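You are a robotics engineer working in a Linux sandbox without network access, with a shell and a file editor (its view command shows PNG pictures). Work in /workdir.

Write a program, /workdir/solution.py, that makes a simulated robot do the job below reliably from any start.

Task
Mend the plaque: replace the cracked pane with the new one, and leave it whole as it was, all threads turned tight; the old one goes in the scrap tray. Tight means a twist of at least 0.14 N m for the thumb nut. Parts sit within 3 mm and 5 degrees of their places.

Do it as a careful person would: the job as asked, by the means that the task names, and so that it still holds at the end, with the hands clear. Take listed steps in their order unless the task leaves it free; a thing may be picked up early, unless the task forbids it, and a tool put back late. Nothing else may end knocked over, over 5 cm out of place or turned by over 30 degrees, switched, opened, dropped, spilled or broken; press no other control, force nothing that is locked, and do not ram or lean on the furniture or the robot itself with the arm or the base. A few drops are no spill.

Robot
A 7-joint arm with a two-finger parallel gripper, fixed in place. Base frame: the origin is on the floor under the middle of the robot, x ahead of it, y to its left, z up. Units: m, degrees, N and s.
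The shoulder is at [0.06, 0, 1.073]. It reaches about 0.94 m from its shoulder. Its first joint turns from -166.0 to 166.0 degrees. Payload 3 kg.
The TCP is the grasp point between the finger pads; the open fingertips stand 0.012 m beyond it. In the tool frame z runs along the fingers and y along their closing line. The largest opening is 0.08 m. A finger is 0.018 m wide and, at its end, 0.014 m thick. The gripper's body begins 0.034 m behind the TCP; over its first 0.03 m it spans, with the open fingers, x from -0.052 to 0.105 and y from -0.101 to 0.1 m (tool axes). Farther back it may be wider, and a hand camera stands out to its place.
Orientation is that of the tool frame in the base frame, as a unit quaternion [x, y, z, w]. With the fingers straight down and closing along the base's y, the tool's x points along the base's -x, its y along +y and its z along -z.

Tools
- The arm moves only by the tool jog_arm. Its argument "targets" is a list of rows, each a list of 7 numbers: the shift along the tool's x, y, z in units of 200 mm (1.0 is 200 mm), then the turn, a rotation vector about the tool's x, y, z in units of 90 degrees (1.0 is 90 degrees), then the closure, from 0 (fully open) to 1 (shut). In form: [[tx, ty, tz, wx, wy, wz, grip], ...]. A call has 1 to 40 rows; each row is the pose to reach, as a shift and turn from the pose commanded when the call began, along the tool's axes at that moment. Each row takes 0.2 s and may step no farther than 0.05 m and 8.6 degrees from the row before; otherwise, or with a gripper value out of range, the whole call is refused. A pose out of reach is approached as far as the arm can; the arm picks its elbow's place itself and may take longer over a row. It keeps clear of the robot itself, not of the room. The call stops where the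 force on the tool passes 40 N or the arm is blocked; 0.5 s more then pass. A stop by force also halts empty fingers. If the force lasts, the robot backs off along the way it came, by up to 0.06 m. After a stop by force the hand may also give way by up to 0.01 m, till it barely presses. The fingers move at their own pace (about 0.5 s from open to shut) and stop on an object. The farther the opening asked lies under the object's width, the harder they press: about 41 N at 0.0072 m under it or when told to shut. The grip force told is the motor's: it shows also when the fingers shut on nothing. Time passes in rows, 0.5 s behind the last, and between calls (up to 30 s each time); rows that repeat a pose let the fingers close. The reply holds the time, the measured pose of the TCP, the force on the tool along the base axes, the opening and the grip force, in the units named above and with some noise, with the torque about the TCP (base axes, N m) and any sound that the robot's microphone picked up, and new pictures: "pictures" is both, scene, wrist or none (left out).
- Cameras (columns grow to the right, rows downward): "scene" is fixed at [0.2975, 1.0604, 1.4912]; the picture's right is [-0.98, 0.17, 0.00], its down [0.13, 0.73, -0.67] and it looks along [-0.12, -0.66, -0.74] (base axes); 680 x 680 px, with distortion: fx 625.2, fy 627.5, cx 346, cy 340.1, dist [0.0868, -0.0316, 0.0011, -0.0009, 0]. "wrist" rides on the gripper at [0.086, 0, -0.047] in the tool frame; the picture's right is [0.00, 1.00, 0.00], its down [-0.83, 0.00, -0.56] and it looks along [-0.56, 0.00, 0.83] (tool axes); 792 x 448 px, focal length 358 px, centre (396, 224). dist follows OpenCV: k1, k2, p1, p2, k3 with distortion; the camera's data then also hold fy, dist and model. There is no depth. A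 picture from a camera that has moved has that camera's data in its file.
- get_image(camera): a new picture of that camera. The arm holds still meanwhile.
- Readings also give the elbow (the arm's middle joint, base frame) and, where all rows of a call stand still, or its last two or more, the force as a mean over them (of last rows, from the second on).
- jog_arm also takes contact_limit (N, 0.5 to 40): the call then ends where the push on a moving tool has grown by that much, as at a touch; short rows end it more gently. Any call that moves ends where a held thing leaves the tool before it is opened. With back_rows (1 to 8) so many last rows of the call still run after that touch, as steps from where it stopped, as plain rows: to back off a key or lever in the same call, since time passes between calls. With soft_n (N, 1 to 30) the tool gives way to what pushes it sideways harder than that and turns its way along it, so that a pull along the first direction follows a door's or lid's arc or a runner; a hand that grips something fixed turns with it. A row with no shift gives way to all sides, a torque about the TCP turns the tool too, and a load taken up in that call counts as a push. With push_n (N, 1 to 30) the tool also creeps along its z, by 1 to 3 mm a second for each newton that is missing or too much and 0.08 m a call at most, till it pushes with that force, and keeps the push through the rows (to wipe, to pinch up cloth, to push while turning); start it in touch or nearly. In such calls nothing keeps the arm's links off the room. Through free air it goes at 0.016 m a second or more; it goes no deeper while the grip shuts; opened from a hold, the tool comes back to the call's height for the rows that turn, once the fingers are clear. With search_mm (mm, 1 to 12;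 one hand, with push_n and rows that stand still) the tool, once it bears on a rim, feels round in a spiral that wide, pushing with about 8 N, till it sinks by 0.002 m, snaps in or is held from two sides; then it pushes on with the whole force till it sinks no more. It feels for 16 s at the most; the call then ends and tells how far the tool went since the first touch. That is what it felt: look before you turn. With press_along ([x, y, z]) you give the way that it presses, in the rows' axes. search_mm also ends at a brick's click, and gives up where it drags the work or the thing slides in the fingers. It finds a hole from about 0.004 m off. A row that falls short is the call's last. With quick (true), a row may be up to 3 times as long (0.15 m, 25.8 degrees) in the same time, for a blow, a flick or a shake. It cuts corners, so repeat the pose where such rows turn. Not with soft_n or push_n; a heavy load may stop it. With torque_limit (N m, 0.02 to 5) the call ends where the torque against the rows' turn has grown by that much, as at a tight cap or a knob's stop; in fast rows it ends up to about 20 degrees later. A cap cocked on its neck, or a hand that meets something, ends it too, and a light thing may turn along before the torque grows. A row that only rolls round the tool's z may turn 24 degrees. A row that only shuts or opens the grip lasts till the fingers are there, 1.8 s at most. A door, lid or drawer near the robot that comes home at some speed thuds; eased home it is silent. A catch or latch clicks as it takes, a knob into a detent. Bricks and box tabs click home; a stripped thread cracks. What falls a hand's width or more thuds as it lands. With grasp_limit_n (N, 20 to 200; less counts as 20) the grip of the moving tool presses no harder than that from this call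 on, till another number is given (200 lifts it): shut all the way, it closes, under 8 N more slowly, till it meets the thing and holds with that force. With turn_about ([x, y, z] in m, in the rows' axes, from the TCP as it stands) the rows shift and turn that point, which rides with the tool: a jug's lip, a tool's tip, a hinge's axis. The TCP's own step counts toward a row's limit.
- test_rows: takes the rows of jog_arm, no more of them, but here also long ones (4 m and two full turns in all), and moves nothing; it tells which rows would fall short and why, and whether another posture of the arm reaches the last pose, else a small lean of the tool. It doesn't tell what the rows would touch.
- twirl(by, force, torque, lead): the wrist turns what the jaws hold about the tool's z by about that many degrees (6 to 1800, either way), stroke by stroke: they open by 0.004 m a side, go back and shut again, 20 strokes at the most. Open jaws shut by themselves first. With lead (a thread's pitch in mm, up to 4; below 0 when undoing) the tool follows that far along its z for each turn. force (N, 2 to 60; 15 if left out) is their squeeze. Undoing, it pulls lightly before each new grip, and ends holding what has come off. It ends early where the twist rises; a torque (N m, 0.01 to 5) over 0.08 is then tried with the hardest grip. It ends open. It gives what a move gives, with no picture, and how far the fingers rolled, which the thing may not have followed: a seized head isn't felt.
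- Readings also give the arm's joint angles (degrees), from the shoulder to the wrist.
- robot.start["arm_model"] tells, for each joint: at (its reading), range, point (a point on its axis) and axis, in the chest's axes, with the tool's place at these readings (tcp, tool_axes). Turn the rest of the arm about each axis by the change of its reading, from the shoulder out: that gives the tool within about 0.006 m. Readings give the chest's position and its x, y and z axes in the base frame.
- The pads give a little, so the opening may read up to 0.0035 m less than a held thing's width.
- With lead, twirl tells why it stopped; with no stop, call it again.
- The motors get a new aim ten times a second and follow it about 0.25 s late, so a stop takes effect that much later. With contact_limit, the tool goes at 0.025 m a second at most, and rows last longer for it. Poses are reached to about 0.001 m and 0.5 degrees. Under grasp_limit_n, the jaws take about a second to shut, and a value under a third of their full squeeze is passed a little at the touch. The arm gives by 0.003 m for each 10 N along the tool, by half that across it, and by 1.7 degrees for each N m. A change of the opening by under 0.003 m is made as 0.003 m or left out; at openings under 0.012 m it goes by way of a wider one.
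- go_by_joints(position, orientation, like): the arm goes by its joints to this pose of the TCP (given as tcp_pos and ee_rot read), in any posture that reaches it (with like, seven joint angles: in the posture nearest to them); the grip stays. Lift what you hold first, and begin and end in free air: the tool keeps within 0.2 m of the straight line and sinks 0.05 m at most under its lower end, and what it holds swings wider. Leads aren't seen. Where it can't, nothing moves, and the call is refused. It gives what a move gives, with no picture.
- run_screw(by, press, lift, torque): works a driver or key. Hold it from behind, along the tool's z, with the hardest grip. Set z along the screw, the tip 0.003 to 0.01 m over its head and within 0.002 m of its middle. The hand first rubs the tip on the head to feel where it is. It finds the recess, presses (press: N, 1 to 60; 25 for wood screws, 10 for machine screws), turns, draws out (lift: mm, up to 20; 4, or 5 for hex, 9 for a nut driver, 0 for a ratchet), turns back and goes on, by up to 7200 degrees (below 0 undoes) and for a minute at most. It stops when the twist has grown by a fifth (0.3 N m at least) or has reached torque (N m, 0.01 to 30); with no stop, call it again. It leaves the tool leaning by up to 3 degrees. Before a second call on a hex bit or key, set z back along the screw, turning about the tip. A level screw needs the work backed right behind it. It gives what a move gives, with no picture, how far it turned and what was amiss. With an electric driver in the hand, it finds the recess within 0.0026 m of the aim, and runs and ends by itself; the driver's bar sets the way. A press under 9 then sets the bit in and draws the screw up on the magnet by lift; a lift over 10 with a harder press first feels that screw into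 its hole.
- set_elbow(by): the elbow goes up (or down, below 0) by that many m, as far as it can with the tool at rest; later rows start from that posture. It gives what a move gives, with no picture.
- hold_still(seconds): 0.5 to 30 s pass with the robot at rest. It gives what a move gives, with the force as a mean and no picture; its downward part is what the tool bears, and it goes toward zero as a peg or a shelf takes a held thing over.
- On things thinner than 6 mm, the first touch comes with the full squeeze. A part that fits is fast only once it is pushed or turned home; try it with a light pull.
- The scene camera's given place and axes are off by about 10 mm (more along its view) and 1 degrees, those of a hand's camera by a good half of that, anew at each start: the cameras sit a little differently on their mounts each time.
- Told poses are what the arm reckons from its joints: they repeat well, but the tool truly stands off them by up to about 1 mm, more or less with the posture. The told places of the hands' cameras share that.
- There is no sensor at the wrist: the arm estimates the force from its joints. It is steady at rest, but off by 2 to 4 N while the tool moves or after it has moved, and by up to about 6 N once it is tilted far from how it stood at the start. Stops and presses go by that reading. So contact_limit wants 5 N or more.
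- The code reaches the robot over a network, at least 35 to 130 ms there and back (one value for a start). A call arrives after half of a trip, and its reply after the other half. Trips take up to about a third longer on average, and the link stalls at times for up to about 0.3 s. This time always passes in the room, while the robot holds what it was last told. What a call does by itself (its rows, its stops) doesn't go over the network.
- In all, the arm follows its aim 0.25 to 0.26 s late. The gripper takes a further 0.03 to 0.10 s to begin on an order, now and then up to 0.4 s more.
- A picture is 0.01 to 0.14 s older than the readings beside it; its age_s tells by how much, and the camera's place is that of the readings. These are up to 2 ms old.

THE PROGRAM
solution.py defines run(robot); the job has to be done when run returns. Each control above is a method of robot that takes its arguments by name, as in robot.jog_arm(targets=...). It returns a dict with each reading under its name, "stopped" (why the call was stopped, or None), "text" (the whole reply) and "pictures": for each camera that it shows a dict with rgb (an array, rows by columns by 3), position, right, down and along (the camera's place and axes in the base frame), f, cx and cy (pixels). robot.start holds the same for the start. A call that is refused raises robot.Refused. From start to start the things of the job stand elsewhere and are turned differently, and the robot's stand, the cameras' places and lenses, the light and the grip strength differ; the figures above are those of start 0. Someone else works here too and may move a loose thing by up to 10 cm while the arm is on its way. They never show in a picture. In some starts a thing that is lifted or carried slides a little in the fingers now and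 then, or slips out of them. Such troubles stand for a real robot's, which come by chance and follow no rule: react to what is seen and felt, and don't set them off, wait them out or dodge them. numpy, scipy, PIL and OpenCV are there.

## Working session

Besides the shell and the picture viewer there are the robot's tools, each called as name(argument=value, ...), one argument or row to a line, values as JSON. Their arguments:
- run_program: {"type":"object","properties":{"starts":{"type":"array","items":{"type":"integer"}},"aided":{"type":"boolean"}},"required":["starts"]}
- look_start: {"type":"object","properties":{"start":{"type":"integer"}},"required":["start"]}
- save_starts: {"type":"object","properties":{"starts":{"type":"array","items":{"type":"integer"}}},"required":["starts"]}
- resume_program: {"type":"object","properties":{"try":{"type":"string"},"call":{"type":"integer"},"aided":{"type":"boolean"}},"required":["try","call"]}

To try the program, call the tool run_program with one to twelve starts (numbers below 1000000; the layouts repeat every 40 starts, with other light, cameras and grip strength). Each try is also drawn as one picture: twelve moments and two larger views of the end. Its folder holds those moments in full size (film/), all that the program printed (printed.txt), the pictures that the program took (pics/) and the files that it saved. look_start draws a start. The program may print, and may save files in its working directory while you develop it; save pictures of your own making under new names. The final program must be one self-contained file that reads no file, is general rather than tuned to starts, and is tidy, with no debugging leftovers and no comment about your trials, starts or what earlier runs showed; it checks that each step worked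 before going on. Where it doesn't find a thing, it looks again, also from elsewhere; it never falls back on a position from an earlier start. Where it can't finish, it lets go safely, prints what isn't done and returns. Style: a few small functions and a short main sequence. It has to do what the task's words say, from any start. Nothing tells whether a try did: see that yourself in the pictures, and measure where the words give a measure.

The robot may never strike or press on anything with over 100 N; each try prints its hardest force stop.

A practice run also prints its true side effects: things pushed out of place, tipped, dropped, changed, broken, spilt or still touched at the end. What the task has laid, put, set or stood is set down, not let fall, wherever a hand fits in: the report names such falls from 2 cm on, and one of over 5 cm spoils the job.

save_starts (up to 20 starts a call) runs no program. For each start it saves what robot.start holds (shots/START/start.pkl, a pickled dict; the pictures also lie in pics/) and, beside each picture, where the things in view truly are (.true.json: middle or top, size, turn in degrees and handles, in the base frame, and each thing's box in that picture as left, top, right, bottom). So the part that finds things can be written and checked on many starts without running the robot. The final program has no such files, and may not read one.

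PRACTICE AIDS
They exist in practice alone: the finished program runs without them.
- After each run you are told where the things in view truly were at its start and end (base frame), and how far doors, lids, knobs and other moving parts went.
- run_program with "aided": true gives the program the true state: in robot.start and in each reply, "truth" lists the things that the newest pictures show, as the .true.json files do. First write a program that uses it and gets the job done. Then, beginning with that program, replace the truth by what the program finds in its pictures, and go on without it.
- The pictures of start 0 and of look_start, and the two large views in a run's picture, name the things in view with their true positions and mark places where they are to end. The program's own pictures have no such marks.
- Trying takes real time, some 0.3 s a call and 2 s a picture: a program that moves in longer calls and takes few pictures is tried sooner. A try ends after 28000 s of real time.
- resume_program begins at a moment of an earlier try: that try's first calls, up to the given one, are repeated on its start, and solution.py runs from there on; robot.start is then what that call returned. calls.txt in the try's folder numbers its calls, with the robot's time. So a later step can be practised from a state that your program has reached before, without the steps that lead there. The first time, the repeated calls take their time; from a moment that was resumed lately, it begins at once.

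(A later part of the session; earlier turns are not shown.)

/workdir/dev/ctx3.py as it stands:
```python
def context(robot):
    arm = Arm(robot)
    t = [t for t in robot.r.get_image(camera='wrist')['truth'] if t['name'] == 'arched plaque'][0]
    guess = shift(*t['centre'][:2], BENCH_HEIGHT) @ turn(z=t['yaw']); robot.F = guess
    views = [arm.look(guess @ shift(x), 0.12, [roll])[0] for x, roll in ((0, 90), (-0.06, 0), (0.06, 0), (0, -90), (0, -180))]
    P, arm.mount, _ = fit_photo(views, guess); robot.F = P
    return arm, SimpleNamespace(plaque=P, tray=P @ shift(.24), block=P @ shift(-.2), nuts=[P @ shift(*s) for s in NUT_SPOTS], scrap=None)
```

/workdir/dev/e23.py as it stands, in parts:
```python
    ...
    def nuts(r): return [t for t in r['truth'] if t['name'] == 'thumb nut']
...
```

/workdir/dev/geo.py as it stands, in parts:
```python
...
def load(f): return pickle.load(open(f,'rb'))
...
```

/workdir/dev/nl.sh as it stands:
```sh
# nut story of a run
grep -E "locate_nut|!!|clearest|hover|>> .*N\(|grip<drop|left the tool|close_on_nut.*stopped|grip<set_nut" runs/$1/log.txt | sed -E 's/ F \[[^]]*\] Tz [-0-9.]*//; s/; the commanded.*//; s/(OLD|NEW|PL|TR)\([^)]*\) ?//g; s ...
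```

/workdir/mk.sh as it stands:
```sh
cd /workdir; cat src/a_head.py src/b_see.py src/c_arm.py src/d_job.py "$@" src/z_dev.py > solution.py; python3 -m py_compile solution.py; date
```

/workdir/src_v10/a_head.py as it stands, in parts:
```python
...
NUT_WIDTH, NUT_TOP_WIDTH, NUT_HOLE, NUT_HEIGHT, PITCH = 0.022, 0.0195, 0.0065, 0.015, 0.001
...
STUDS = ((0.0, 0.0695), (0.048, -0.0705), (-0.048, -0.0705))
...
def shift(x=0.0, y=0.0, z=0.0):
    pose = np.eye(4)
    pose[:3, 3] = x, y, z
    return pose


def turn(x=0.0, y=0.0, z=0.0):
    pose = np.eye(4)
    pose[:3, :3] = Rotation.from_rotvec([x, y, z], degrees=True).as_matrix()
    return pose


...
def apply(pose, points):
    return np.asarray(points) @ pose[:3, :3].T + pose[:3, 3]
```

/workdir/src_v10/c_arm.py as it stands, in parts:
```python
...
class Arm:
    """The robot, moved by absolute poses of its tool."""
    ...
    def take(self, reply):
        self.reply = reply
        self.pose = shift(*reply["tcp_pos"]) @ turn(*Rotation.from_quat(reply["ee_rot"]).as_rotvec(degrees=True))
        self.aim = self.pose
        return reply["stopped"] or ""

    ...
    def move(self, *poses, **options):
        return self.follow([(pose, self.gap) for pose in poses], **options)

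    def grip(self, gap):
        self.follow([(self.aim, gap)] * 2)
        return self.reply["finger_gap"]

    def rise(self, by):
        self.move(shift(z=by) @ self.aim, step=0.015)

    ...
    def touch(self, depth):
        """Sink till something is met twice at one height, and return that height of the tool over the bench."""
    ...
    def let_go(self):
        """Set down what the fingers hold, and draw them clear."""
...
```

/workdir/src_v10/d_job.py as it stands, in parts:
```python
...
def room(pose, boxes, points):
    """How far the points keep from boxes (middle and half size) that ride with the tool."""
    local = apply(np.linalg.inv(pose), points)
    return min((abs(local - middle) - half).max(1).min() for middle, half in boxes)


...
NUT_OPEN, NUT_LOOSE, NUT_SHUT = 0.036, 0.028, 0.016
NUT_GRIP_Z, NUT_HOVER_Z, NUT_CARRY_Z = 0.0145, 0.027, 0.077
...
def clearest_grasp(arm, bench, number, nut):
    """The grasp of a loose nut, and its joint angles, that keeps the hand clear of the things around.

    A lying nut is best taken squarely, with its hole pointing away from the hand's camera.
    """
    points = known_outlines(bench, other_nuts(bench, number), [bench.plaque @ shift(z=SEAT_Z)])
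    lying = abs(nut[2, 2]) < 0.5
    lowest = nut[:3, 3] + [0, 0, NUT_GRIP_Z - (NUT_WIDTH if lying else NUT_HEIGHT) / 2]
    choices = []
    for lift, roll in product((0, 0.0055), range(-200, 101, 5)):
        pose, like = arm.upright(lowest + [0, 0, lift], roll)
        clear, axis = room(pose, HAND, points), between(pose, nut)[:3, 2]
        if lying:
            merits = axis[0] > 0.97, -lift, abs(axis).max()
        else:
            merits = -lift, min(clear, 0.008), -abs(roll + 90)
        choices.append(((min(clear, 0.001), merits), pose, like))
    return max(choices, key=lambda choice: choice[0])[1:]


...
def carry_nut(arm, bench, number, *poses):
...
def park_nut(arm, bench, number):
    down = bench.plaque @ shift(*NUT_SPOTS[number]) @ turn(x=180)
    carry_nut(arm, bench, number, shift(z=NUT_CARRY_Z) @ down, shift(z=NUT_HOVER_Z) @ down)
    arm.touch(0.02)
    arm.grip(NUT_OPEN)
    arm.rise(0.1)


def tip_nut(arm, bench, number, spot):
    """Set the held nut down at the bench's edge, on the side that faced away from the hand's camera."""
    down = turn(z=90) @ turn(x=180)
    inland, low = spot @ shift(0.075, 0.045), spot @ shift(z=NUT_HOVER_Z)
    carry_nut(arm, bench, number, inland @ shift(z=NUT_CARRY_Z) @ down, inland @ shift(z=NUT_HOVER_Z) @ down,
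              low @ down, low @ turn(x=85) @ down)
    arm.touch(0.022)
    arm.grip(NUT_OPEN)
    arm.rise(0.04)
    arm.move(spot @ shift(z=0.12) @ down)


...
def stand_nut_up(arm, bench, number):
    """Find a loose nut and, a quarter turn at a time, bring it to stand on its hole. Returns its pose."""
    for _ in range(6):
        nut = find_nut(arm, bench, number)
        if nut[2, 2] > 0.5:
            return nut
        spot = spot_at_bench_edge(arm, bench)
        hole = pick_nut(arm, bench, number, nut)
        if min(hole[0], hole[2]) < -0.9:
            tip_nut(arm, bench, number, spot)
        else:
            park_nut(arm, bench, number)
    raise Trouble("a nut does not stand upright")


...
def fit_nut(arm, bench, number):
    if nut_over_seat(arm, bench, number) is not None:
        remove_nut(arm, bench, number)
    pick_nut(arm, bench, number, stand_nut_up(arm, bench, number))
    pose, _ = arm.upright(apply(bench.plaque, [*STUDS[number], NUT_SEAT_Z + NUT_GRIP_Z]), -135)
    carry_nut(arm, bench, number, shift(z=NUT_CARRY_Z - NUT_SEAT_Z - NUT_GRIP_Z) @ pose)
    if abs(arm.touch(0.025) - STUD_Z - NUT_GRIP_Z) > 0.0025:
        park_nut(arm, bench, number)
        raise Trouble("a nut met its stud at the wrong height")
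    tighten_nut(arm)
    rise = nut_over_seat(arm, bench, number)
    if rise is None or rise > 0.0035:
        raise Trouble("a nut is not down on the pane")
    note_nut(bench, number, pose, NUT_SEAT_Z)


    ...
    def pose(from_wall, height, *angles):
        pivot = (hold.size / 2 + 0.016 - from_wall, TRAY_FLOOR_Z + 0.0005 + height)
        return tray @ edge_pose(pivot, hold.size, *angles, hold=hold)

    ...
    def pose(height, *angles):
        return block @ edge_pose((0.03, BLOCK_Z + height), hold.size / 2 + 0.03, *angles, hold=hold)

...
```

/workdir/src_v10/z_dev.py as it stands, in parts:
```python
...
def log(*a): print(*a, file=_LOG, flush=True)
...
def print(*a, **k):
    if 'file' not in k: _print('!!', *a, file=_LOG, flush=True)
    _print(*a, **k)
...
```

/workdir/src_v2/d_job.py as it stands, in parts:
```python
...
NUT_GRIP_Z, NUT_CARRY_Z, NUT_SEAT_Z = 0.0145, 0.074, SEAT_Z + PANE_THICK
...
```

View /workdir/pics/m.jpg

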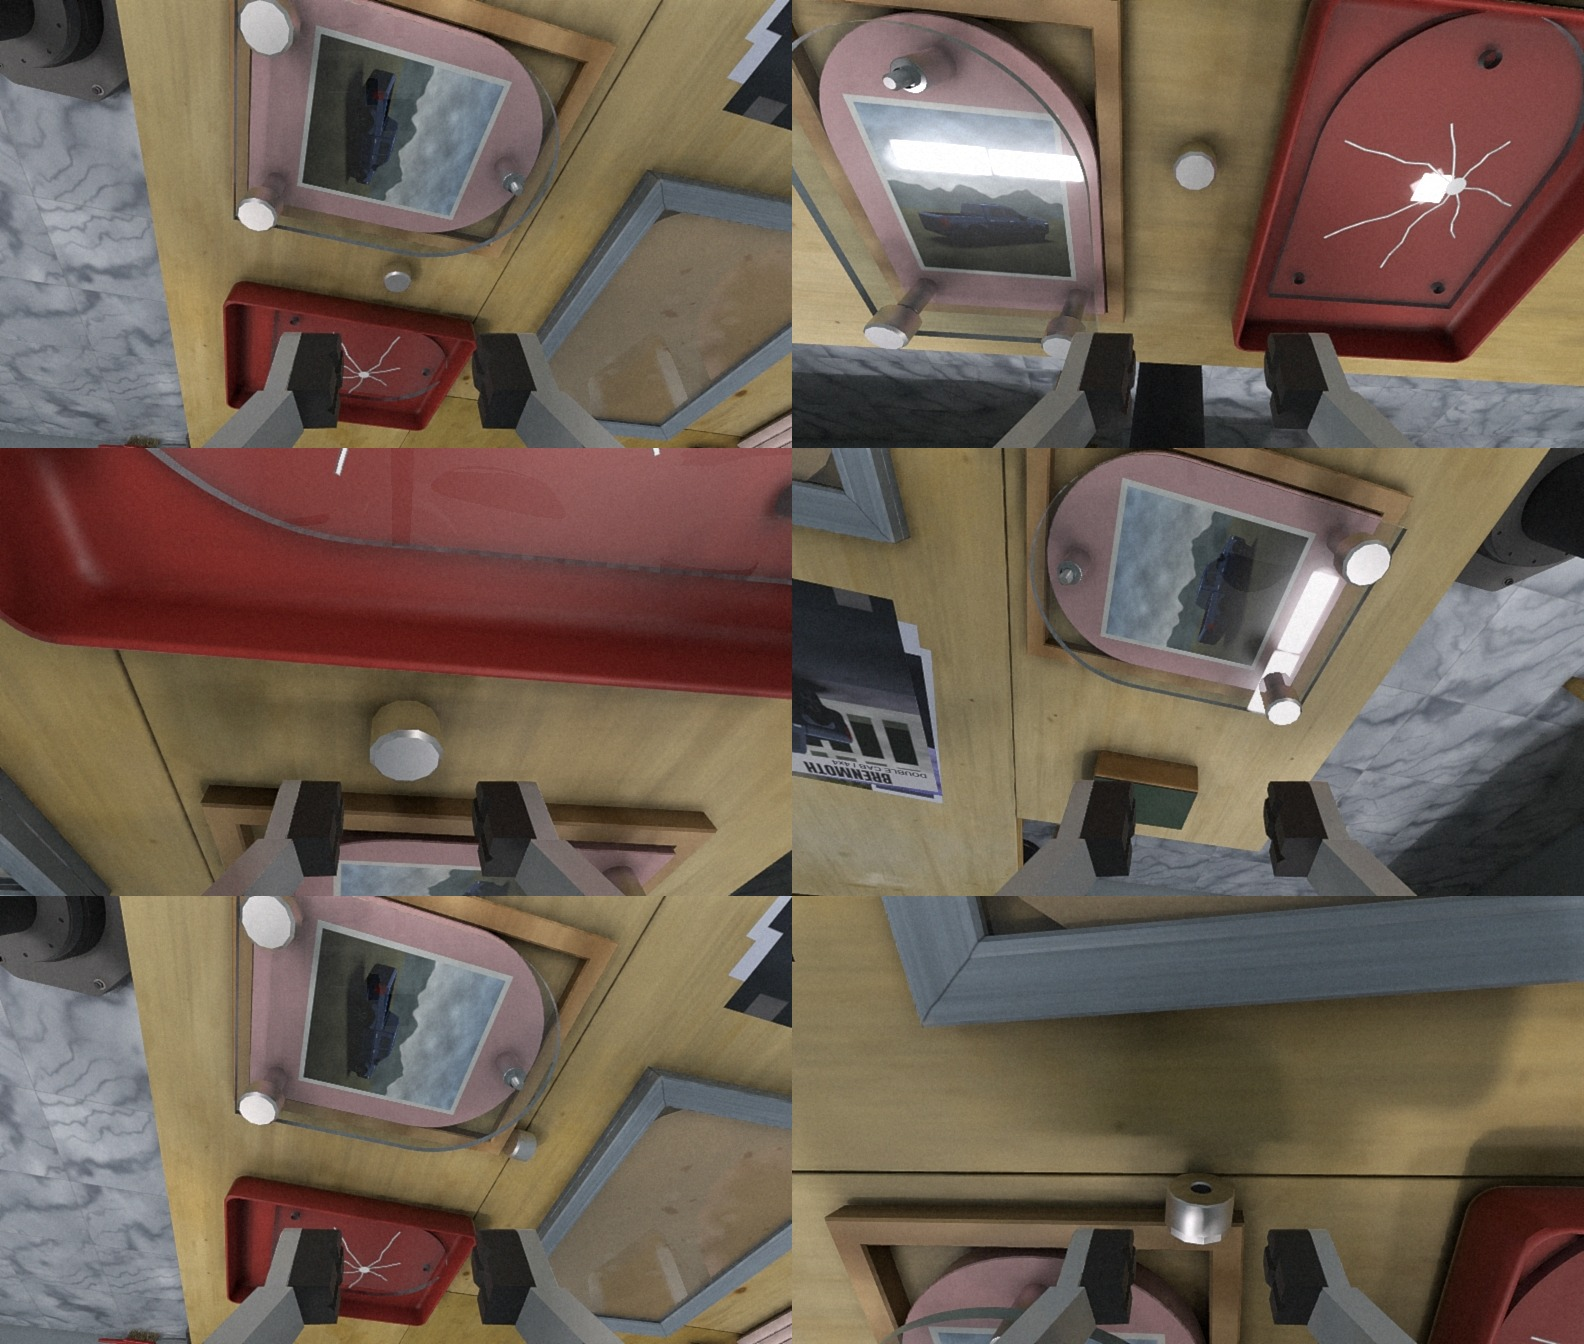

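View /workdir/runs/085_start5014/film/06_894s.png

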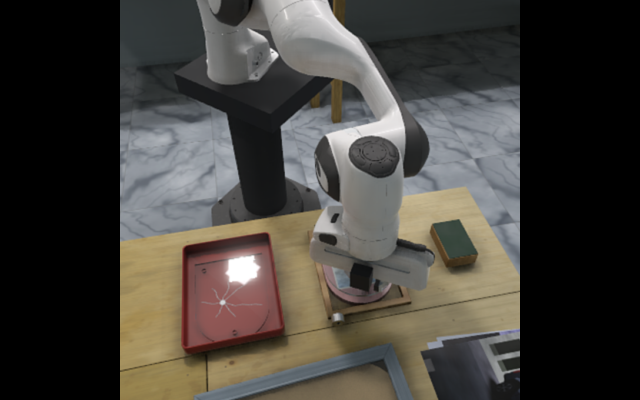

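```bash
cd /workdir && cat > dev/e24.py <<'E'
def run(robot):
    s = robot.start
    log('start', s['t'], s['tcp_pos'], s['ee_rot'], s['finger_gap'], s['contact_force'], s['text'][-300:])
    r = robot.get_image(camera='wrist')
    hand = shift(*s['tcp_pos']) @ turn(*Rotation.from_quat(s['ee_rot']).as_rotvec(degrees=True))
    log('lean', np.degrees(np.arccos(-hand[2, 2])))
    for t in r['truth']:
        if t['name'] in ('thumb nut', 'arched plaque', 'new pane'):
            log(t['name'], t['centre'], t['yaw'], t['tilt'], 'in tool', (apply(np.linalg.inv(hand), t['centre']) * 1e3).round(1))
E
./mk.sh dev/e24.py
```

```text
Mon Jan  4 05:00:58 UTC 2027
```

resume_program(
  try="085_start5014",
  call=279,
  aided=true,
)

```text
start 5014: the program ran to its end; ended at 847 s after 1 calls; force stops 0; side effects: rg nut is still touched; picture: runs/086_start5014/film.png
truly, at the start (base frame, m): new pane middle [0.297, 0.778, 0.752], turned -45.0 degrees; thumb nut middle [0.355, 0.621, 0.765], turned -45.0 degrees; thumb nut middle [0.423, 0.553, 0.765], turned -45.0 degrees; thumb nut middle [0.487, 0.685, 0.765], turned -45.0 degrees; cracked pane middle [0.438, 0.636, 0.756], turned -45.0 degrees; scrap top [0.608, 0.467, 0.724], turned -45.0 degrees; arched plaque middle [0.438, 0.636, 0.742], turned -45.0 degrees; scrap tray middle [0.608, 0.467, 0.733], turned -45.0 degrees
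truly, at the end (base frame, m): new pane middle [0.439, 0.636, 0.756], turned -46.0 degrees; thumb nut middle [0.423, 0.553, 0.765], turned -22.0 degrees; thumb nut middle [0.489, 0.685, 0.79], turned -49.0 degrees; cracked pane middle [0.625, 0.483, 0.726], turned -45.0 degrees; scrap top [0.613, 0.471, 0.724], turned -45.0 degrees; arched plaque middle [0.439, 0.636, 0.742], turned -45.0 degrees; scrap tray middle [0.613, 0.471, 0.733], turned -45.0 degrees; large picture frame middle [0.746, 0.746, 0.727], turned 138.0 degrees; grey frame glass middle [0.746, 0.746, 0.727], turned 138.0 degrees; spotted backing board middle [0.746, 0.746, 0.724], turned 138.0 degrees; silver pickup picture middle [0.524, 0.982, 0.72], its own corners [[0.364, 0.975, 0.72], [0.489, 0.826, 0.72], [0.684, 0.989, 0.72], [0.559, 1.139, 0.72]], 100% lying open; purple brochure page middle [0.547, 0.988, 0.72], its own corners [[0.507, 0.816, 0.72], [0.721, 1.012, 0.72], [0.586, 1.16, 0.72], [0.372, 0.964, 0.721]], 100% lying open; black pickup picture middle [0.558, 0.992, 0.721], its own corners [[0.527, 0.813, 0.72], [0.737, 1.023, 0.72], [0.589, 1.171, 0.72], [0.379, 0.961, 0.721]], 100% lying open
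```

resume_program(
  try="085_start5014",
  call=281,
  aided=true,
)

```text
start 5014: the program ran to its end; ended at 854 s after 1 calls; force stops 0; side effects: rg nut is still touched; picture: runs/087_start5014/film.png
truly, at the start (base frame, m): new pane middle [0.297, 0.778, 0.752], turned -45.0 degrees; thumb nut middle [0.355, 0.621, 0.765], turned -45.0 degrees; thumb nut middle [0.423, 0.553, 0.765], turned -45.0 degrees; thumb nut middle [0.487, 0.685, 0.765], turned -45.0 degrees; cracked pane middle [0.438, 0.636, 0.756], turned -45.0 degrees; scrap top [0.608, 0.467, 0.724], turned -45.0 degrees; arched plaque middle [0.438, 0.636, 0.742], turned -45.0 degrees; scrap tray middle [0.608, 0.467, 0.733], turned -45.0 degrees
truly, at the end (base frame, m): new pane middle [0.439, 0.636, 0.756], turned -46.0 degrees; thumb nut middle [0.489, 0.686, 0.772], turned -48.0 degrees; cracked pane middle [0.625, 0.483, 0.726], turned -45.0 degrees; scrap top [0.613, 0.471, 0.724], turned -45.0 degrees; arched plaque middle [0.439, 0.636, 0.742], turned -45.0 degrees; scrap tray middle [0.613, 0.471, 0.733], turned -45.0 degrees; large picture frame middle [0.746, 0.746, 0.727], turned 138.0 degrees; grey frame glass middle [0.746, 0.746, 0.727], turned 138.0 degrees; spotted backing board middle [0.746, 0.746, 0.724], turned 138.0 degrees; silver pickup picture middle [0.524, 0.982, 0.72], its own corners [[0.364, 0.975, 0.72], [0.489, 0.826, 0.72], [0.684, 0.989, 0.72], [0.559, 1.139, 0.72]], 100% lying open; purple brochure page middle [0.547, 0.988, 0.72], its own corners [[0.507, 0.816, 0.72], [0.721, 1.012, 0.72], [0.586, 1.16, 0.72], [0.372, 0.964, 0.721]], 100% lying open; black pickup picture middle [0.558, 0.992, 0.721], its own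 corners [[0.527, 0.813, 0.72], [0.737, 1.023, 0.72], [0.589, 1.171, 0.72], [0.379, 0.961, 0.721]], 100% lying open
```

resume_program(
  try="085_start5014",
  call=278,
  aided=true,
)

```text
start 5014: the program ran to its end; ended at 844 s after 1 calls; force stops 0; side effects: rg nut is still touched; picture: runs/088_start5014/film.png
truly, at the start (base frame, m): new pane middle [0.297, 0.778, 0.752], turned -45.0 degrees; thumb nut middle [0.355, 0.621, 0.765], turned -45.0 degrees; thumb nut middle [0.423, 0.553, 0.765], turned -45.0 degrees; thumb nut middle [0.487, 0.685, 0.765], turned -45.0 degrees; cracked pane middle [0.438, 0.636, 0.756], turned -45.0 degrees; scrap top [0.608, 0.467, 0.724], turned -45.0 degrees; arched plaque middle [0.438, 0.636, 0.742], turned -45.0 degrees; scrap tray middle [0.608, 0.467, 0.733], turned -45.0 degrees
truly, at the end (base frame, m): new pane middle [0.439, 0.636, 0.756], turned -46.0 degrees; thumb nut middle [0.355, 0.621, 0.765], turned -46.0 degrees; thumb nut middle [0.423, 0.553, 0.765], turned -22.0 degrees; thumb nut middle [0.54, 0.575, 0.728], turned -102.0 degrees; cracked pane middle [0.625, 0.483, 0.726], turned -45.0 degrees; scrap top [0.613, 0.471, 0.724], turned -45.0 degrees; arched plaque middle [0.439, 0.636, 0.742], turned -45.0 degrees; scrap tray middle [0.613, 0.471, 0.733], turned -45.0 degrees; large picture frame middle [0.746, 0.746, 0.727], turned 138.0 degrees; grey frame glass middle [0.746, 0.746, 0.727], turned 138.0 degrees; spotted backing board middle [0.746, 0.746, 0.724], turned 138.0 degrees; silver pickup picture middle [0.524, 0.982, 0.72], its own corners [[0.364, 0.975, 0.72], [0.489, 0.826, 0.72], [0.684, 0.989, 0.72], [0.559, 1.139, 0.72]], 100% lying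 open; purple brochure page middle [0.547, 0.988, 0.72], its own corners [[0.507, 0.816, 0.72], [0.721, 1.012, 0.72], [0.586, 1.16, 0.72], [0.372, 0.964, 0.721]], 100% lying open; black pickup picture middle [0.558, 0.992, 0.721], its own corners [[0.527, 0.813, 0.72], [0.737, 1.023, 0.72], [0.589, 1.171, 0.72], [0.379, 0.961, 0.721]], 100% lying open
```

```bash
cd /workdir && for n in 088 086 087; do echo == $n; grep -v "^[a-z_ ]*: " runs/${n}_start5014/log.txt | cut -c1-250; done
```

```text
== 088
start 844.3 [0.5409, 0.5749, 0.7348] [0.94, -0.341, 0.0, 0.002] 0.0212 [-0.6, -0.8, 0.7] , -0.17, 0.01]
joints allow a turn about the tool's z of: [230.0, -130.0]
1  PIC
      >> NEW(0.7,0.1,36 y-1 t0 h4) N(-48.1,-69.9,45 y-1 t0 h15) N(48.1,-69.9,45 y23 t0 h15) N(115.3,28.4,8 y-57 t0 h15) OLD(240.4,23.5,6 y0 t0 h4) PL(0.7,0.1,22 y0 t0 h44) TR(240.4,6.5,13 y0 t0 h26)
lean 0.22919645003162273
new pane [0.439, 0.636, 0.756] -46.0 0 in tool [-117.3   18.5  -21.3]
thumb nut [0.355, 0.621, 0.765] -46.0 0 in tool [-172.2   83.9  -30.1]
thumb nut [0.423, 0.553, 0.765] -22.0 0 in tool [-76.4  92.5 -30. ]
thumb nut [0.54, 0.575, 0.728] -102.0 0 in tool [-0.8  0.5  6.8]
arched plaque [0.439, 0.636, 0.742] -45.0 0 in tool [-117.4   18.5   -7.3]
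== 086
start 847.1 [0.4892, 0.6848, 0.7976] [0.993, 0.111, 0.024, -0.028] 0.0212 [0.1, -1.3, -0.1] 5, -0.02, 0.06]
joints allow a turn about the tool's z of: [260.0, -80.0]
1  PIC
      >> NEW(0.7,0.1,36 y-1 t0 h4) N(-48.1,-69.9,45 y-1 t0 h15) N(48.1,-69.9,45 y23 t0 h15) N(1.4,70.1,70 y-4 t4 h17) OLD(240.4,23.5,6 y0 t0 h4) PL(0.7,0.1,22 y0 t0 h44) TR(240.4,6.5,13 y0 t0 h26)
lean 4.227457359458412
new pane [0.439, 0.636, 0.756] -46.0 0 in tool [-61.8  38.5  36.4]
thumb nut [0.355, 0.621, 0.765] -46.0 0 in tool [-146.5   34.    23.1]
thumb nut [0.423, 0.553, 0.765] -22.0 0 in tool [-95.1 115.3  21.7]
thumb nut [0.489, 0.685, 0.79] -49.0 4 in tool [-0.6  0.1  7.6]
arched plaque [0.439, 0.636, 0.742] -45.0 0 in tool [-62.6  39.2  50.4]
== 087
start 853.9 [0.4895, 0.6856, 0.7796] [0.993, 0.115, 0.023, -0.028] 0.0212 [-1.4, -0.8, 0.2] llow a turn about the tool's z of: [260.0, -80.0]
stopped in row 4: the force on the tool changed by as much as was asked; the commanded pose now lies on the row's line, as far along as the tool got
1  PIC
      >> NEW(0.7,0.1,36 y-1 t0 h4) N(-48.1,-69.9,45 y-1 t0 h15) N(48.1,-69.9,45 y23 t0 h15) N(0.7,70.9,52 y-3 t4 h17) OLD(240.4,23.5,6 y0 t0 h4) PL(0.7,0.1,22 y0 t0 h44) TR(240.4,6.5,13 y0 t0 h26)
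lean 4.151954553597867
new pane [0.439, 0.636, 0.756] -46.0 0 in tool [-61.6  37.8  18.5]
thumb nut [0.355, 0.621, 0.765] -46.0 0 in tool [-146.2   32.7    5.4]
thumb nut [0.423, 0.553, 0.765] -22.0 0 in tool [-95.5 114.4   3.9]
thumb nut [0.489, 0.686, 0.772] -48.0 4 in tool [-0.8 -0.1  7.6]
arched plaque [0.439, 0.636, 0.742] -45.0 0 in tool [-62.3  38.5  32.5]
```

```bash
cd /workdir && cat > dev/e25.py <<'E'
def run(robot):
    arm = Arm(robot); arm.gap = 0
    top = arm.aim
    out = turn(z=np.degrees(np.arctan2(*(top[:3, 3] - arm.shoulder)[1::-1])))
    def state():
        tr = robot.r.get_image(camera='wrist')['truth']
        n = min([t for t in tr if t['name'] == 'thumb nut'], key=lambda t: np.linalg.norm(t['centre'] - arm.pose[:3, 3]))
        p = [t for t in tr if t['name'] == 'arched plaque'][0]
        return n, p
    for r, s in OFFS:
        d = apply(out, [r / 1e3, s / 1e3, 0])
        arm.move(shift(*d) @ top, swing=23)
        h = arm.touch(0.025)
        p0 = arm.aim
        got = apply(out.T, arm.pose[:3, 3] - top[:3, 3]) * 1e3
        n0, pl0 = state()
        arm.move(*[shift(z=-0.001 - PITCH * a / 360) @ p0 @ turn(z=a) for a in (0, 90, 180, 180)], swing=23.9)
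        got2 = apply(out.T, arm.pose[:3, 3] - top[:3, 3]) * 1e3
        n1, pl1 = state()
        p1 = arm.aim
        met = arm.move(shift(z=0.005) @ p1, step=0.002)
        n2, pl2 = state()
        log('!! off', (r, s), 'h', round(h * 1e3, 1), 'got', got.round(1), got2.round(1), 'nut', n0['tilt'], n1['tilt'], n2['tilt'], n2['centre'][2], 'plaque', pl0['centre'], pl0['yaw'], pl2['centre'], pl2['tilt'], pl2['foot_top_z'], arm.reply['contact_force'])
        arm.move(p1, *[shift(z=-PITCH * a / 360) @ p0 @ turn(z=a) for a in (180, 90, 0, -70)], swing=23.9)
        arm.move(shift(z=0.005) @ arm.aim, step=0.002)
        n3, pl3 = state()
        if pl3['foot_top_z'][1] > pl0['foot_top_z'][1] + 0.0015:
            arm.move(shift(z=-0.005) @ arm.aim, step=0.002); arm.grip(NUT_LOOSE); arm.move(arm.aim @ turn(z=120), swing=23)
            arm.take(robot.twirl(by=-720, force=20, lead=-1, torque=1.0)); log('!! regripped'); arm.gap = 0
        arm.move(shift(z=0.01) @ arm.aim)
OFFS = [(3, 0), (2, 0), (1, 0), (0.5, 0), (0, 0), (-5, 0), (-4, 0), (-3.5, 0), (-3, 0), (-1.2, 3), (-1.2, -3), (-1.2, 2), (-1.2, -2), (-2.5, 0), (-0.5, 0), (-1.2, 1.2), (-1.2, -1.2), (-1.2, 0)]
E
./mk.sh dev/e25.py
```

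```text
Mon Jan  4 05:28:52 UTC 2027
```

resume_program(
  try="085_start5014",
  call=279,
  aided=true,
)

```text
start 5014: the program ran to its end; ended at 1181 s after 179 calls; force stops 0; side effects: rg nut is still touched; picture: runs/089_start5014/film.png
truly, at the start (base frame, m): new pane middle [0.297, 0.778, 0.752], turned -45.0 degrees; thumb nut middle [0.355, 0.621, 0.765], turned -45.0 degrees; thumb nut middle [0.423, 0.553, 0.765], turned -45.0 degrees; thumb nut middle [0.487, 0.685, 0.765], turned -45.0 degrees; cracked pane middle [0.438, 0.636, 0.756], turned -45.0 degrees; scrap top [0.608, 0.467, 0.724], turned -45.0 degrees; arched plaque middle [0.438, 0.636, 0.742], turned -45.0 degrees; scrap tray middle [0.608, 0.467, 0.733], turned -45.0 degrees
truly, at the end (base frame, m): new pane middle [0.439, 0.637, 0.756], turned -45.0 degrees; thumb nut middle [0.355, 0.621, 0.765], turned -42.0 degrees; thumb nut middle [0.423, 0.553, 0.765], turned -21.0 degrees; thumb nut middle [0.488, 0.686, 0.78], turned -29.0 degrees; cracked pane middle [0.625, 0.483, 0.726], turned -45.0 degrees; scrap top [0.613, 0.471, 0.724], turned -45.0 degrees; arched plaque middle [0.439, 0.636, 0.742], turned -45.0 degrees; scrap tray middle [0.613, 0.471, 0.733], turned -45.0 degrees; large picture frame middle [0.746, 0.746, 0.727], turned 138.0 degrees; grey frame glass middle [0.746, 0.746, 0.727], turned 138.0 degrees; spotted backing board middle [0.746, 0.746, 0.724], turned 138.0 degrees; silver pickup picture middle [0.524, 0.982, 0.72], its own corners [[0.364, 0.975, 0.72], [0.489, 0.826, 0.72], [0.684, 0.989, 0.72], [0.559, 1.139, 0.72]], 100% lying open; purple brochure page middle [0.547, 0.988, 0.72], its own corners [[0.507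, 0.816, 0.72], [0.721, 1.012, 0.72], [0.586, 1.16, 0.72], [0.372, 0.964, 0.721]], 100% lying open; black pickup picture middle [0.558, 0.992, 0.721], its own corners [[0.527, 0.813, 0.72], [0.737, 1.023, 0.72], [0.589, 1.171, 0.72], [0.379, 0.961, 0.721]], 100% lying open
^
Refused: row 1 steps farther than a row can; nothing moved
```

```bash
cd /workdir && grep "^!!\|Error\|Trouble" runs/089_start5014/log.txt | cut -c1-250
```

```text
!! off (3, 0) h 59.6 got [  3.3   0.5 -18. ] [  3.1  -0.6 -18. ] nut 4 4 4 0.775 plaque [0.439, 0.636, 0.742] -45.0 [0.439, 0.636, 0.742] 0 [0.72, 0.764] [-1.3, -1.4, 0.1]
!! off (2, 0) h 59.3 got [  1.6   0.4 -18.3] [  2.2  -1.  -18.1] nut 5 4 4 0.775 plaque [0.439, 0.636, 0.742] -45.0 [0.439, 0.636, 0.742] 0 [0.72, 0.764] [-0.5, -0.9, -0.3]
!! off (1, 0) h 59.2 got [  0.7   0.7 -18.4] [  1.3  -0.6 -18.4] nut 5 4 4 0.775 plaque [0.439, 0.636, 0.742] -45.0 [0.439, 0.637, 0.742] 0 [0.72, 0.764] [-0.8, -1.5, -0.8]
!! off (0.5, 0) h 59.1 got [  1.   -0.2 -18.5] [  0.8  -0.5 -18.6] nut 5 4 4 0.775 plaque [0.439, 0.637, 0.742] -45.0 [0.439, 0.637, 0.742] 0 [0.72, 0.764] [-1.4, -1.7, 0.0]
!! off (0, 0) h 58.6 got [ -0.6  -0.  -19. ] [ -1.2   1.2 -19.6] nut 0 0 1 0.772 plaque [0.439, 0.636, 0.742] -45.0 [0.439, 0.636, 0.743] 1 [0.72, 0.766] [-3.9, -0.3, -3.6]
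!! off (-5, 0) h 59.3 got [ -4.4  -0.5 -18.3] [ -5.    0.2 -18.5] nut 1 8 8 0.775 plaque [0.439, 0.637, 0.742] -46.0 [0.439, 0.637, 0.742] 0 [0.72, 0.764] [-1.0, -0.7, -0.6]
!! off (-4, 0) h 59.2 got [ -3.3  -0.5 -18.4] [ -2.5  -0.  -17.7] nut 2 2 2 0.776 plaque [0.439, 0.637, 0.742] -46.0 [0.439, 0.635, 0.746] 2 [0.72, 0.772] [1.8, 3.7, -2.3]
!! regripped
!! off (-3.5, 0) h 61.7 got [ -2.    0.7 -15.9] [ -3.1   0.8 -16.9] nut 1 2 2 0.775 plaque [0.438, 0.635, 0.743] -45.0 [0.439, 0.635, 0.745] 2 [0.72, 0.771] [-2.2, -0.9, -5.2]
!! off (-3, 0) h 60.6 got [ -1.7   1.3 -17. ] [ -2.5   1.5 -17.9] nut 0 1 1 0.775 plaque [0.438, 0.636, 0.743] -45.0 [0.439, 0.635, 0.745] 1 [0.72, 0.77] [-0.3, -1.9, -2.8]
!! off (-1.2, 3) h 59.6 got [ -0.7   3.8 -18. ] [ -0.8   3.5 -17.6] nut 1 7 7 0.775 plaque [0.439, 0.636, 0.742] -45.0 [0.438, 0.636, 0.742] 0 [0.72, 0.764] [-1.7, -2.3, 0.8]
!! off (-1.2, -3) h 59.2 got [ -1.2  -1.7 -18.4] [ -1.4  -2.2 -17.6] nut 4 6 6 0.775 plaque [0.438, 0.637, 0.742] -44.0 [0.438, 0.637, 0.742] 0 [0.72, 0.764] [-0.6, -1.3, -0.2]
!! off (-1.2, 2) h 58.5 got [ -1.6   3.5 -19.1] [ -1.1   1.  -19.5] nut 0 0 1 0.773 plaque [0.438, 0.637, 0.742] -44.0 [0.438, 0.636, 0.744] 1 [0.72, 0.767] [2.2, -0.1, -1.2]
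!! off (-1.2, -2) h 58.6 got [ -1.   -1.3 -19. ] [ -1.4  -1.5 -18.6] nut 0 8 8 0.775 plaque [0.438, 0.637, 0.742] -44.0 [0.438, 0.637, 0.742] 0 [0.72, 0.764] [-1.6, -0.1, 0.4]
!! off (-2.5, 0) h 58.4 got [ -2.4   1.1 -19.2] [ -2.7   1.1 -19.2] nut 1 8 7 0.775 plaque [0.438, 0.637, 0.742] -44.0 [0.438, 0.637, 0.742] 0 [0.72, 0.764] [-1.1, -0.4, -0.8]
!! regripped
!! ^
```

```bash
cd /workdir && python3 - <<'E'
p='src/d_job.py'; s=open(p).read()
def rep(a,b):
    global s
    assert s.count(a)==1,a
    s=s.replace(a,b)
rep('''    A lying nut is best taken squarely, with its hole pointing away from the hand's camera.''','''    A lying nut is best taken squarely, with its hole pointing away from the hand's camera, else toward it.''')
rep("merits = axis[0] > 0.97, -lift, abs(axis).max()","merits = axis[0] > 0.97, axis[0] < -0.97, -lift, abs(axis).max()")
rep('''def tip_nut(arm, bench, number, spot):
    """Set the held nut down at the bench's edge, on the side that faced away from the hand's camera."""''','''def tip_nut(arm, bench, number, spot, tilt):
    """Set the held nut down by the bench's edge, tilted toward the side that faced away from the hand's camera."""''')
rep("low @ turn(x=85) @ down)","low @ turn(x=tilt) @ down)")
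rep('''    """Find a loose nut and, a quarter turn at a time, bring it to stand on its hole. Returns its pose."""''','''    """Find a loose nut and, a quarter turn at a time, bring it to stand on its hole. Returns its pose.

    A nut that can't be gripped the right way round for this is first put where the hand has room.
    """''')
rep('''            tip_nut(arm, bench, number, spot)
        else:
            park_nut(arm, bench, number)
''','''            tip_nut(arm, bench, number, spot, 85)
        else:
            tip_nut(arm, bench, number, spot @ shift(y=0.03), 0)
''')
rep('''NUT_SEAT_Z + NUT_GRIP_Z]), -135)
    carry_nut(arm, bench, number, shift(z=NUT_CARRY_Z - NUT_SEAT_Z - NUT_GRIP_Z) @ pose)
''','''NUT_SEAT_Z + NUT_GRIP_Z]), -135)
    aside = NUT_GRIP_Z * pose[:2, 2]  # of the nut's hole, in a hand that leans
    carry_nut(arm, bench, number, shift(*-aside, NUT_CARRY_Z - NUT_SEAT_Z - NUT_GRIP_Z) @ pose)
''')
open(p,'w').write(s)
E
cat > dev/e26.py <<'E'
def run(robot):
    arm, bench = context(robot)
    bench.nuts[1:] = [bench.plaque @ shift(*stud, NUT_SEAT_Z) for stud in STUDS[1:]]
    for _ in range(2):
        try: fit_nut(arm, bench, 0); log('!! DONE'); break
        except (Trouble, robot.Refused) as e: log('!!', e); arm.let_go()
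E
./mk.sh dev/ctx3.py dev/e26.py
```

```text
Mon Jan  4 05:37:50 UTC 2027
```

resume_program(
  try="085_start5014",
  call=292,
  aided=true,
)

```text
start 5014: the program ran to its end; ended at 1227 s after 104 calls; force stops 0; side effects: none; picture: runs/090_start5014/film.png
truly, at the start (base frame, m): new pane middle [0.297, 0.778, 0.752], turned -45.0 degrees; thumb nut middle [0.355, 0.621, 0.765], turned -45.0 degrees; thumb nut middle [0.423, 0.553, 0.765], turned -45.0 degrees; thumb nut middle [0.487, 0.685, 0.765], turned -45.0 degrees; cracked pane middle [0.438, 0.636, 0.756], turned -45.0 degrees; scrap top [0.608, 0.467, 0.724], turned -45.0 degrees; arched plaque middle [0.438, 0.636, 0.742], turned -45.0 degrees; scrap tray middle [0.608, 0.467, 0.733], turned -45.0 degrees
truly, at the end (base frame, m): new pane middle [0.439, 0.636, 0.756], turned -46.0 degrees; thumb nut middle [0.355, 0.622, 0.765], turned -46.0 degrees; thumb nut middle [0.422, 0.553, 0.765], turned -22.0 degrees; thumb nut middle [0.488, 0.685, 0.766], turned -139.0 degrees; cracked pane middle [0.625, 0.483, 0.726], turned -45.0 degrees; scrap top [0.613, 0.471, 0.724], turned -45.0 degrees; arched plaque middle [0.439, 0.636, 0.742], turned -46.0 degrees; scrap tray middle [0.613, 0.471, 0.733], turned -45.0 degrees; large picture frame middle [0.746, 0.746, 0.727], turned 138.0 degrees; grey frame glass middle [0.746, 0.746, 0.727], turned 138.0 degrees; spotted backing board middle [0.746, 0.746, 0.724], turned 138.0 degrees; silver pickup picture middle [0.524, 0.982, 0.72], its own corners [[0.364, 0.975, 0.72], [0.489, 0.826, 0.72], [0.684, 0.989, 0.72], [0.559, 1.139, 0.72]], 100% lying open; purple brochure page middle [0.547, 0.988, 0.72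], its own corners [[0.507, 0.816, 0.72], [0.721, 1.012, 0.72], [0.586, 1.16, 0.72], [0.372, 0.964, 0.721]], 100% lying open; black pickup picture middle [0.558, 0.992, 0.721], its own corners [[0.527, 0.813, 0.72], [0.737, 1.023, 0.72], [0.589, 1.171, 0.72], [0.379, 0.961, 0.721]], 100% lying open
```

```bash
cd /workdir && sh dev/nl.sh 090_start5014
```

```text
 >> N(-48.1,-69.3,45 y0 t0 h15) N(47.4,-70.0,45 y23 t0 h15) N(62.2,108.9,11 y-5 t88 h30) 
 >> N(-47.5,-70.6,45 y0 t0 h15) 
## locate_nut [ 61.4 109.4 11.5] axis [-0. 0. 1.] 0.34
## locate_nut [ 61.4 108.4 11. ] axis [-0. -1. 0.] 0.57
## clearest_grasp (-170, np.float64(0.02))
## hover 0.57
 >> N(-200.0,-111.2,18 y-8 t74 h31)
 >> N(-200.0,-111.2,13 y-8 t74 h31)
 >> N(-206.4,-113.4,11 y-3 t87 h26)
 >> N(-208.5,-112.7,11 y-3 t88 h29)
## locate_nut [-208.2 -113.2 11. ] axis [ 0. -1. 0.] 0.52
## clearest_grasp (35, np.float64(0.0145))
## hover 0.53
 >> N(-200.6,-138.8,24 y-169 t57 h32)
 >> N(-201.3,-136.7,26 y-159 t3 h17)
 >> N(-199.9,-136.7,9 y-159 t3 h17)
 >> N(-199.9,-136.7,7 y-159 t0 h15)
## locate_nut [-200.3 -135.9 7.5] axis [-0. 0. 1.] 0.80
## clearest_grasp (-90, np.float64(0.0145))
## hover 0.61
 >> N(-200.6,-136.0,8 y-159 t0 h15)
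 >> N(-1.1,67.5,71 y-134 t4 h17)
 >> N(-0.3,68.3,51 y-135 t0 h15)
 >> N(-47.5,-72.0,46 y0 t0 h15)
 >> N(0.4,69.0,50 y-136 t0 h15) 
 >> N(0.4,69.0,49 y-136 t0 h15)
 >> N(-0.3,68.3,48 y-137 t0 h15) 
 >> N(0.4,69.0,47 y-138 t0 h15)
 >> N(1.1,68.3,46 y-139 t0 h15)
 >> N(49.3,-70.7,45 y24 t0 h15) N(-0.3,68.3,46 y-92 t0 h15)
!! DONE
```

```bash
cd /workdir && tail -48 runs/090_start5014/log.txt | cut -c1-290; python3 - <<'E'
import pickle,glob
f=sorted(glob.glob('/workdir/runs/090_start5014/*.pkl'))[-1]
for t in pickle.load(open(f,'rb'))['truth']:
    if t['name'] in('thumb nut','arched plaque','new pane'): print(t)
E
```

```text
73 view<look<search<find_nut<stand_nut_up<fit_n PIC
74 travel<look<search<find_nut<stand_nut_up<fit go_b t1103 [-200.6 -139.9  130.1] F [ 0. -2.  0.] Tz 0.17 g 36.1 0 q 78 41 0 92 0 47 -90 
75 view<look<search<find_nut<stand_nut_up<fit_n PIC
76 travel<look<search<find_nut<stand_nut_up<fit go_b t1106 [-201.  -139.4  130.1] F [ 0. -1.  0.] Tz 0.0 g 36.1 0 q 78 41 1 92 -1 47 1 
77 view<look<search<find_nut<stand_nut_up<fit_n PIC
78 travel<look<search<find_nut<stand_nut_up<fit go_b t1109 [-200.6 -139.5  129.8] F [-0. -1. -1.] Tz -0.08 g 36.1 0 q 78 41 0 92 0 47 90 
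79 view<look<search<find_nut<stand_nut_up<fit_n PIC
## locate_nut [-200.3 -135.9    7.5] axis [-0.  0.  1.] 0.80
## clearest_grasp (-90, np.float64(0.0145))
80 travel<pick_nut<fit_nut go_b t1115 [-200.6 -135.8  104.3] F [-0. -1.  0.] Tz 0.07 g 36.1 0 q 82 44 -4 90 4 46 -93 
81 grip<pick_nut<fit_nut jog_ t1116 [-200.5 -135.9  104.3] F [-0. -1.  0.] Tz 0.07 g 36.1 0 q 82 44 -4 90 4 46 -93 
82 pick_nut<fit_nut jog_ t1118 [-200.5 -136.    39.6] F [-0. -1.  0.] Tz -0.03 g 36.1 0 q 81 52 -3 88 4 40 -92 
83 view<pick_nut<fit_nut PIC
## hover 0.61
84 close_on_nut<pick_nut<fit_nut jog_ t1120 [-199.9 -135.5   14.5] F [-1. -1. -1.] Tz 0.13 g 36.1 0 q 82 55 -4 87 5 39 -93 
85 grip<close_on_nut<pick_nut<fit_nut jog_ t1122 [-199.9 -135.5   14.5] F [-1. -1. -1.] Tz 0.14 g 21.2 40 q 82 55 -4 87 5 39 -93 
      >> N(-200.6,-136.0,8 y-159 t0 h15)
86 carry_nut<fit_nut jog_ t1126 [-0.5 68.1 77.7] F [ 1. -2. -0.] Tz 0.22 g 21.2 40 q 58 70 0 47 1 58 -135 
      >> N(-1.1,67.5,71 y-134 t4 h17)
87 touch<fit_nut jog_ t1131 [ 0.  68.6 58.5] F [-1. -1.  1.] Tz 0.13 g 21.2 40 q 58 74 -1 44 0 59 -135 stopped in row 22: the force on the tool changed by as much as was asked; the commanded pose now lies on the row's line, as far along as the tool got
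      >> N(-0.3,68.3,51 y-135 t0 h15)
88 touch<fit_nut jog_ t1133 [-0.1 68.3 58.6] F [-1.  1.  0.] Tz 0.04 g 21.2 40 q 58 73 -1 45 0 57 -135 stopped in row 6: the force on the tool changed by as much as was asked; the commanded pose now lies on the row's line, as far along as the tool got
      >> N(-47.5,-72.0,46 y0 t0 h15)
89 spin_nut<tighten_nut<fit_nut jog_ t1143 [-0.1 68.3 56.4] F [ 1. -1.  0.] Tz 0.11 g 28.6 0 q 60 74 -4 44 5 58 -92 
      >> NEW(0.8,-0.3,36 y-1 t0 h4) N(0.4,69.0,50 y-136 t0 h15) PL(0.1,0.4,22 y0 t0 h44)
90 spin_nut<tighten_nut<fit_nut jog_ t1153 [-0.4 68.6 56.2] F [ 0. -1.  0.] Tz -0.02 g 28.3 0 q 62 74 -10 44 11 58 -48 
      >> N(0.4,69.0,49 y-136 t0 h15)
91 spin_nut<tighten_nut<fit_nut jog_ t1163 [ 0.  68.8 55. ] F [-0. -2.  0.] Tz 0.11 g 28.3 0 q 65 75 -15 44 17 59 -6 
      >> NEW(0.1,-1.0,36 y0 t0 h4) N(-0.3,68.3,48 y-137 t0 h15) PL(0.1,-1.0,22 y0 t0 h44)
92 spin_nut<tighten_nut<fit_nut jog_ t1173 [ 0.6 68.2 54. ] F [ 0. -0. -1.] Tz 0.23 g 28.3 0 q 68 76 -24 44 26 60 37 
      >> NEW(0.8,-0.3,36 y-1 t0 h4) N(0.4,69.0,47 y-138 t0 h15)
93 spin_nut<tighten_nut<fit_nut jog_ t1183 [ 0.7 68.5 53.7] F [ 2. -0.  2.] Tz -0.05 g 21.4 36 q 67 76 -21 43 23 60 39 
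      >> N(1.1,68.3,46 y-139 t0 h15)
94 spin_nut<tighten_nut<fit_nut jog_ t1186 [ 0.1 68.8 53.7] F [ 0. -2.  1.] Tz 0.07 g 28.3 0 q 58 74 0 44 0 58 -136 
95 tighten_nut<fit_nut twir t1213 [ 0.9 68.6 53.7] F [ 0. -1.  0.] Tz 0.1 g 34.2 0 q 57 75 1 42 -1 59 -57 fingers rolled: 295.0|strokes: 4|stopped: the twist at the wrist rose to the torque asked for
      >> NEW(1.5,-1.0,36 y0 t0 h4) N(49.3,-70.7,45 y24 t0 h15) N(-0.3,68.3,46 y-92 t0 h15)
96 grip<tighten_nut<fit_nut jog_ t1214 [ 1.  68.3 53.7] F [ 0. -1.  0.] Tz 0.11 g 21.2 40 q 57 75 1 42 -1 60 -57 
97 tighten_nut<fit_nut jog_ t1216 [ 1.2 68.4 53.7] F [ 2. -1.  1.] Tz 0.29 g 21.2 40 q 59 75 -2 42 3 60 -28 
      >> NEW(0.8,-0.3,36 y-1 t0 h4) PL(0.8,-0.3,22 y-1 t0 h45)
98 grip<tighten_nut<fit_nut jog_ t1217 [ 1.1 68.4 53.8] F [ 0. -1.  1.] Tz 0.01 g 36.1 0 q 59 75 -2 42 3 60 -28 
99 rise<tighten_nut<fit_nut jog_ t1220 [  0.9  68.3 173.9] F [ 1. -1. -0.] Tz 0.13 g 36.1 0 q 59 62 -2 48 2 67 -28 
100 travel<look<view_plaque<nut_over_seat<fit_nu go_b t1222 [  0.8  -0.2 170.2] F [-1.  0.  0.] Tz -0.1 g 36.1 0 q 57 46 2 77 -2 57 -89 
101 view<look<view_plaque<nut_over_seat<fit_nut PIC
102 travel<look<view_plaque<nut_over_seat<fit_nu go_b t1227 [ -0.1   0.1 170.2] F [-1. -1. -0.] Tz 0.2 g 36.1 0 q 59 46 0 77 0 57 90 
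103 view<look<view_plaque<nut_over_seat<fit_nut PIC
## fit_photo (0.4,0.1 y-0.3) 1.00
## nut_over_seat 0.001
!! DONE
{'name': 'new pane', 'centre': [0.439, 0.636, 0.756], 'size': [0.13, 0.175, 0.004], 'yaw': -46.0, 'tilt': 0, 'foot_top_z': [0.754, 0.758]}
{'name': 'thumb nut', 'centre': [0.355, 0.622, 0.765], 'size': [0.022, 0.022, 0.015], 'yaw': -46.0, 'tilt': 0, 'foot_top_z': [0.758, 0.773]}
{'name': 'thumb nut', 'centre': [0.422, 0.553, 0.765], 'size': [0.022, 0.022, 0.015], 'yaw': -22.0, 'tilt': 0, 'foot_top_z': [0.758, 0.773]}
{'name': 'thumb nut', 'centre': [0.488, 0.685, 0.766], 'size': [0.022, 0.022, 0.015], 'yaw': -139.0, 'tilt': 0, 'foot_top_z': [0.758, 0.773]}
{'name': 'arched plaque', 'centre': [0.439, 0.636, 0.742], 'size': [0.13, 0.175, 0.045], 'yaw': -46.0, 'tilt': 0, 'foot_top_z': [0.72, 0.765]}
```

```bash
cd /workdir && cat > dev/e27.py <<'E'
def run(robot):
    arm = Arm(robot)
    def state(w):
        tr = robot.r.get_image(camera='wrist')['truth']
        n = min([t for t in tr if t['name'] == 'thumb nut'], key=lambda t: np.linalg.norm(t['centre'] - arm.pose[:3, 3]))
        p = [t for t in tr if t['name'] == 'arched plaque'][0]
        log('!!', w, n['centre'], n['yaw'], p['centre'], p['yaw'], p['foot_top_z'], arm.reply['ft_torque'])
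    at = arm.aim
    state('begin')
    arm.rise(0.025); arm.grip(0); arm.touch(0.02); state('pressed'); arm.rise(0.005); state('released')
    arm.grip(NUT_OPEN); arm.move(at, step=0.003); arm.grip(0); state('gripped')
    for k in range(4):
        arm.move(arm.aim @ turn(z=15), swing=3); state(f'turned {15*k+15}')
    arm.grip(NUT_OPEN); state('open')
    arm.grip(0)
    for k in range(8):
        arm.move(arm.aim @ turn(z=-6), swing=3); state(f'back {6*k+6}')
    arm.grip(NUT_OPEN); state('open')
E
./mk.sh dev/e27.py
```

```text
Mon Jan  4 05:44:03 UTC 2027
```

resume_program(
  try="090_start5014",
  call=390,
  aided=true,
)

```text
start 5014: the program ran to its end; ended at 1252 s after 41 calls; force stops 0; side effects: none; picture: runs/091_start5014/film.png
truly, at the start (base frame, m): new pane middle [0.297, 0.778, 0.752], turned -45.0 degrees; thumb nut middle [0.355, 0.621, 0.765], turned -45.0 degrees; thumb nut middle [0.423, 0.553, 0.765], turned -45.0 degrees; thumb nut middle [0.487, 0.685, 0.765], turned -45.0 degrees; cracked pane middle [0.438, 0.636, 0.756], turned -45.0 degrees; scrap top [0.608, 0.467, 0.724], turned -45.0 degrees; arched plaque middle [0.438, 0.636, 0.742], turned -45.0 degrees; scrap tray middle [0.608, 0.467, 0.733], turned -45.0 degrees
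truly, at the end (base frame, m): new pane middle [0.44, 0.636, 0.756], turned -45.0 degrees; thumb nut middle [0.424, 0.553, 0.765], turned -21.0 degrees; thumb nut middle [0.488, 0.685, 0.766], turned -110.0 degrees; cracked pane middle [0.625, 0.483, 0.726], turned -45.0 degrees; scrap top [0.613, 0.471, 0.724], turned -45.0 degrees; arched plaque middle [0.439, 0.636, 0.742], turned -45.0 degrees; scrap tray middle [0.613, 0.471, 0.733], turned -45.0 degrees; large picture frame middle [0.746, 0.746, 0.727], turned 138.0 degrees; grey frame glass middle [0.746, 0.746, 0.727], turned 138.0 degrees; spotted backing board middle [0.746, 0.746, 0.724], turned 138.0 degrees; silver pickup picture middle [0.524, 0.982, 0.72], its own corners [[0.364, 0.975, 0.72], [0.489, 0.826, 0.72], [0.684, 0.989, 0.72], [0.559, 1.139, 0.72]], 100% lying open; purple brochure page middle [0.547, 0.988, 0.72], its own corners [[0.507, 0.816, 0.72], [0.721, 1.012, 0.72], [0.586, 1.16, 0.72], [0.372, 0.964, 0.721]], 100% lying open; black pickup picture middle [0.558, 0.992, 0.721], its own corners [[0.527, 0.813, 0.72], [0.737, 1.023, 0.72], [0.589, 1.171, 0.72], [0.379, 0.961, 0.721]], 100% lying open
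```

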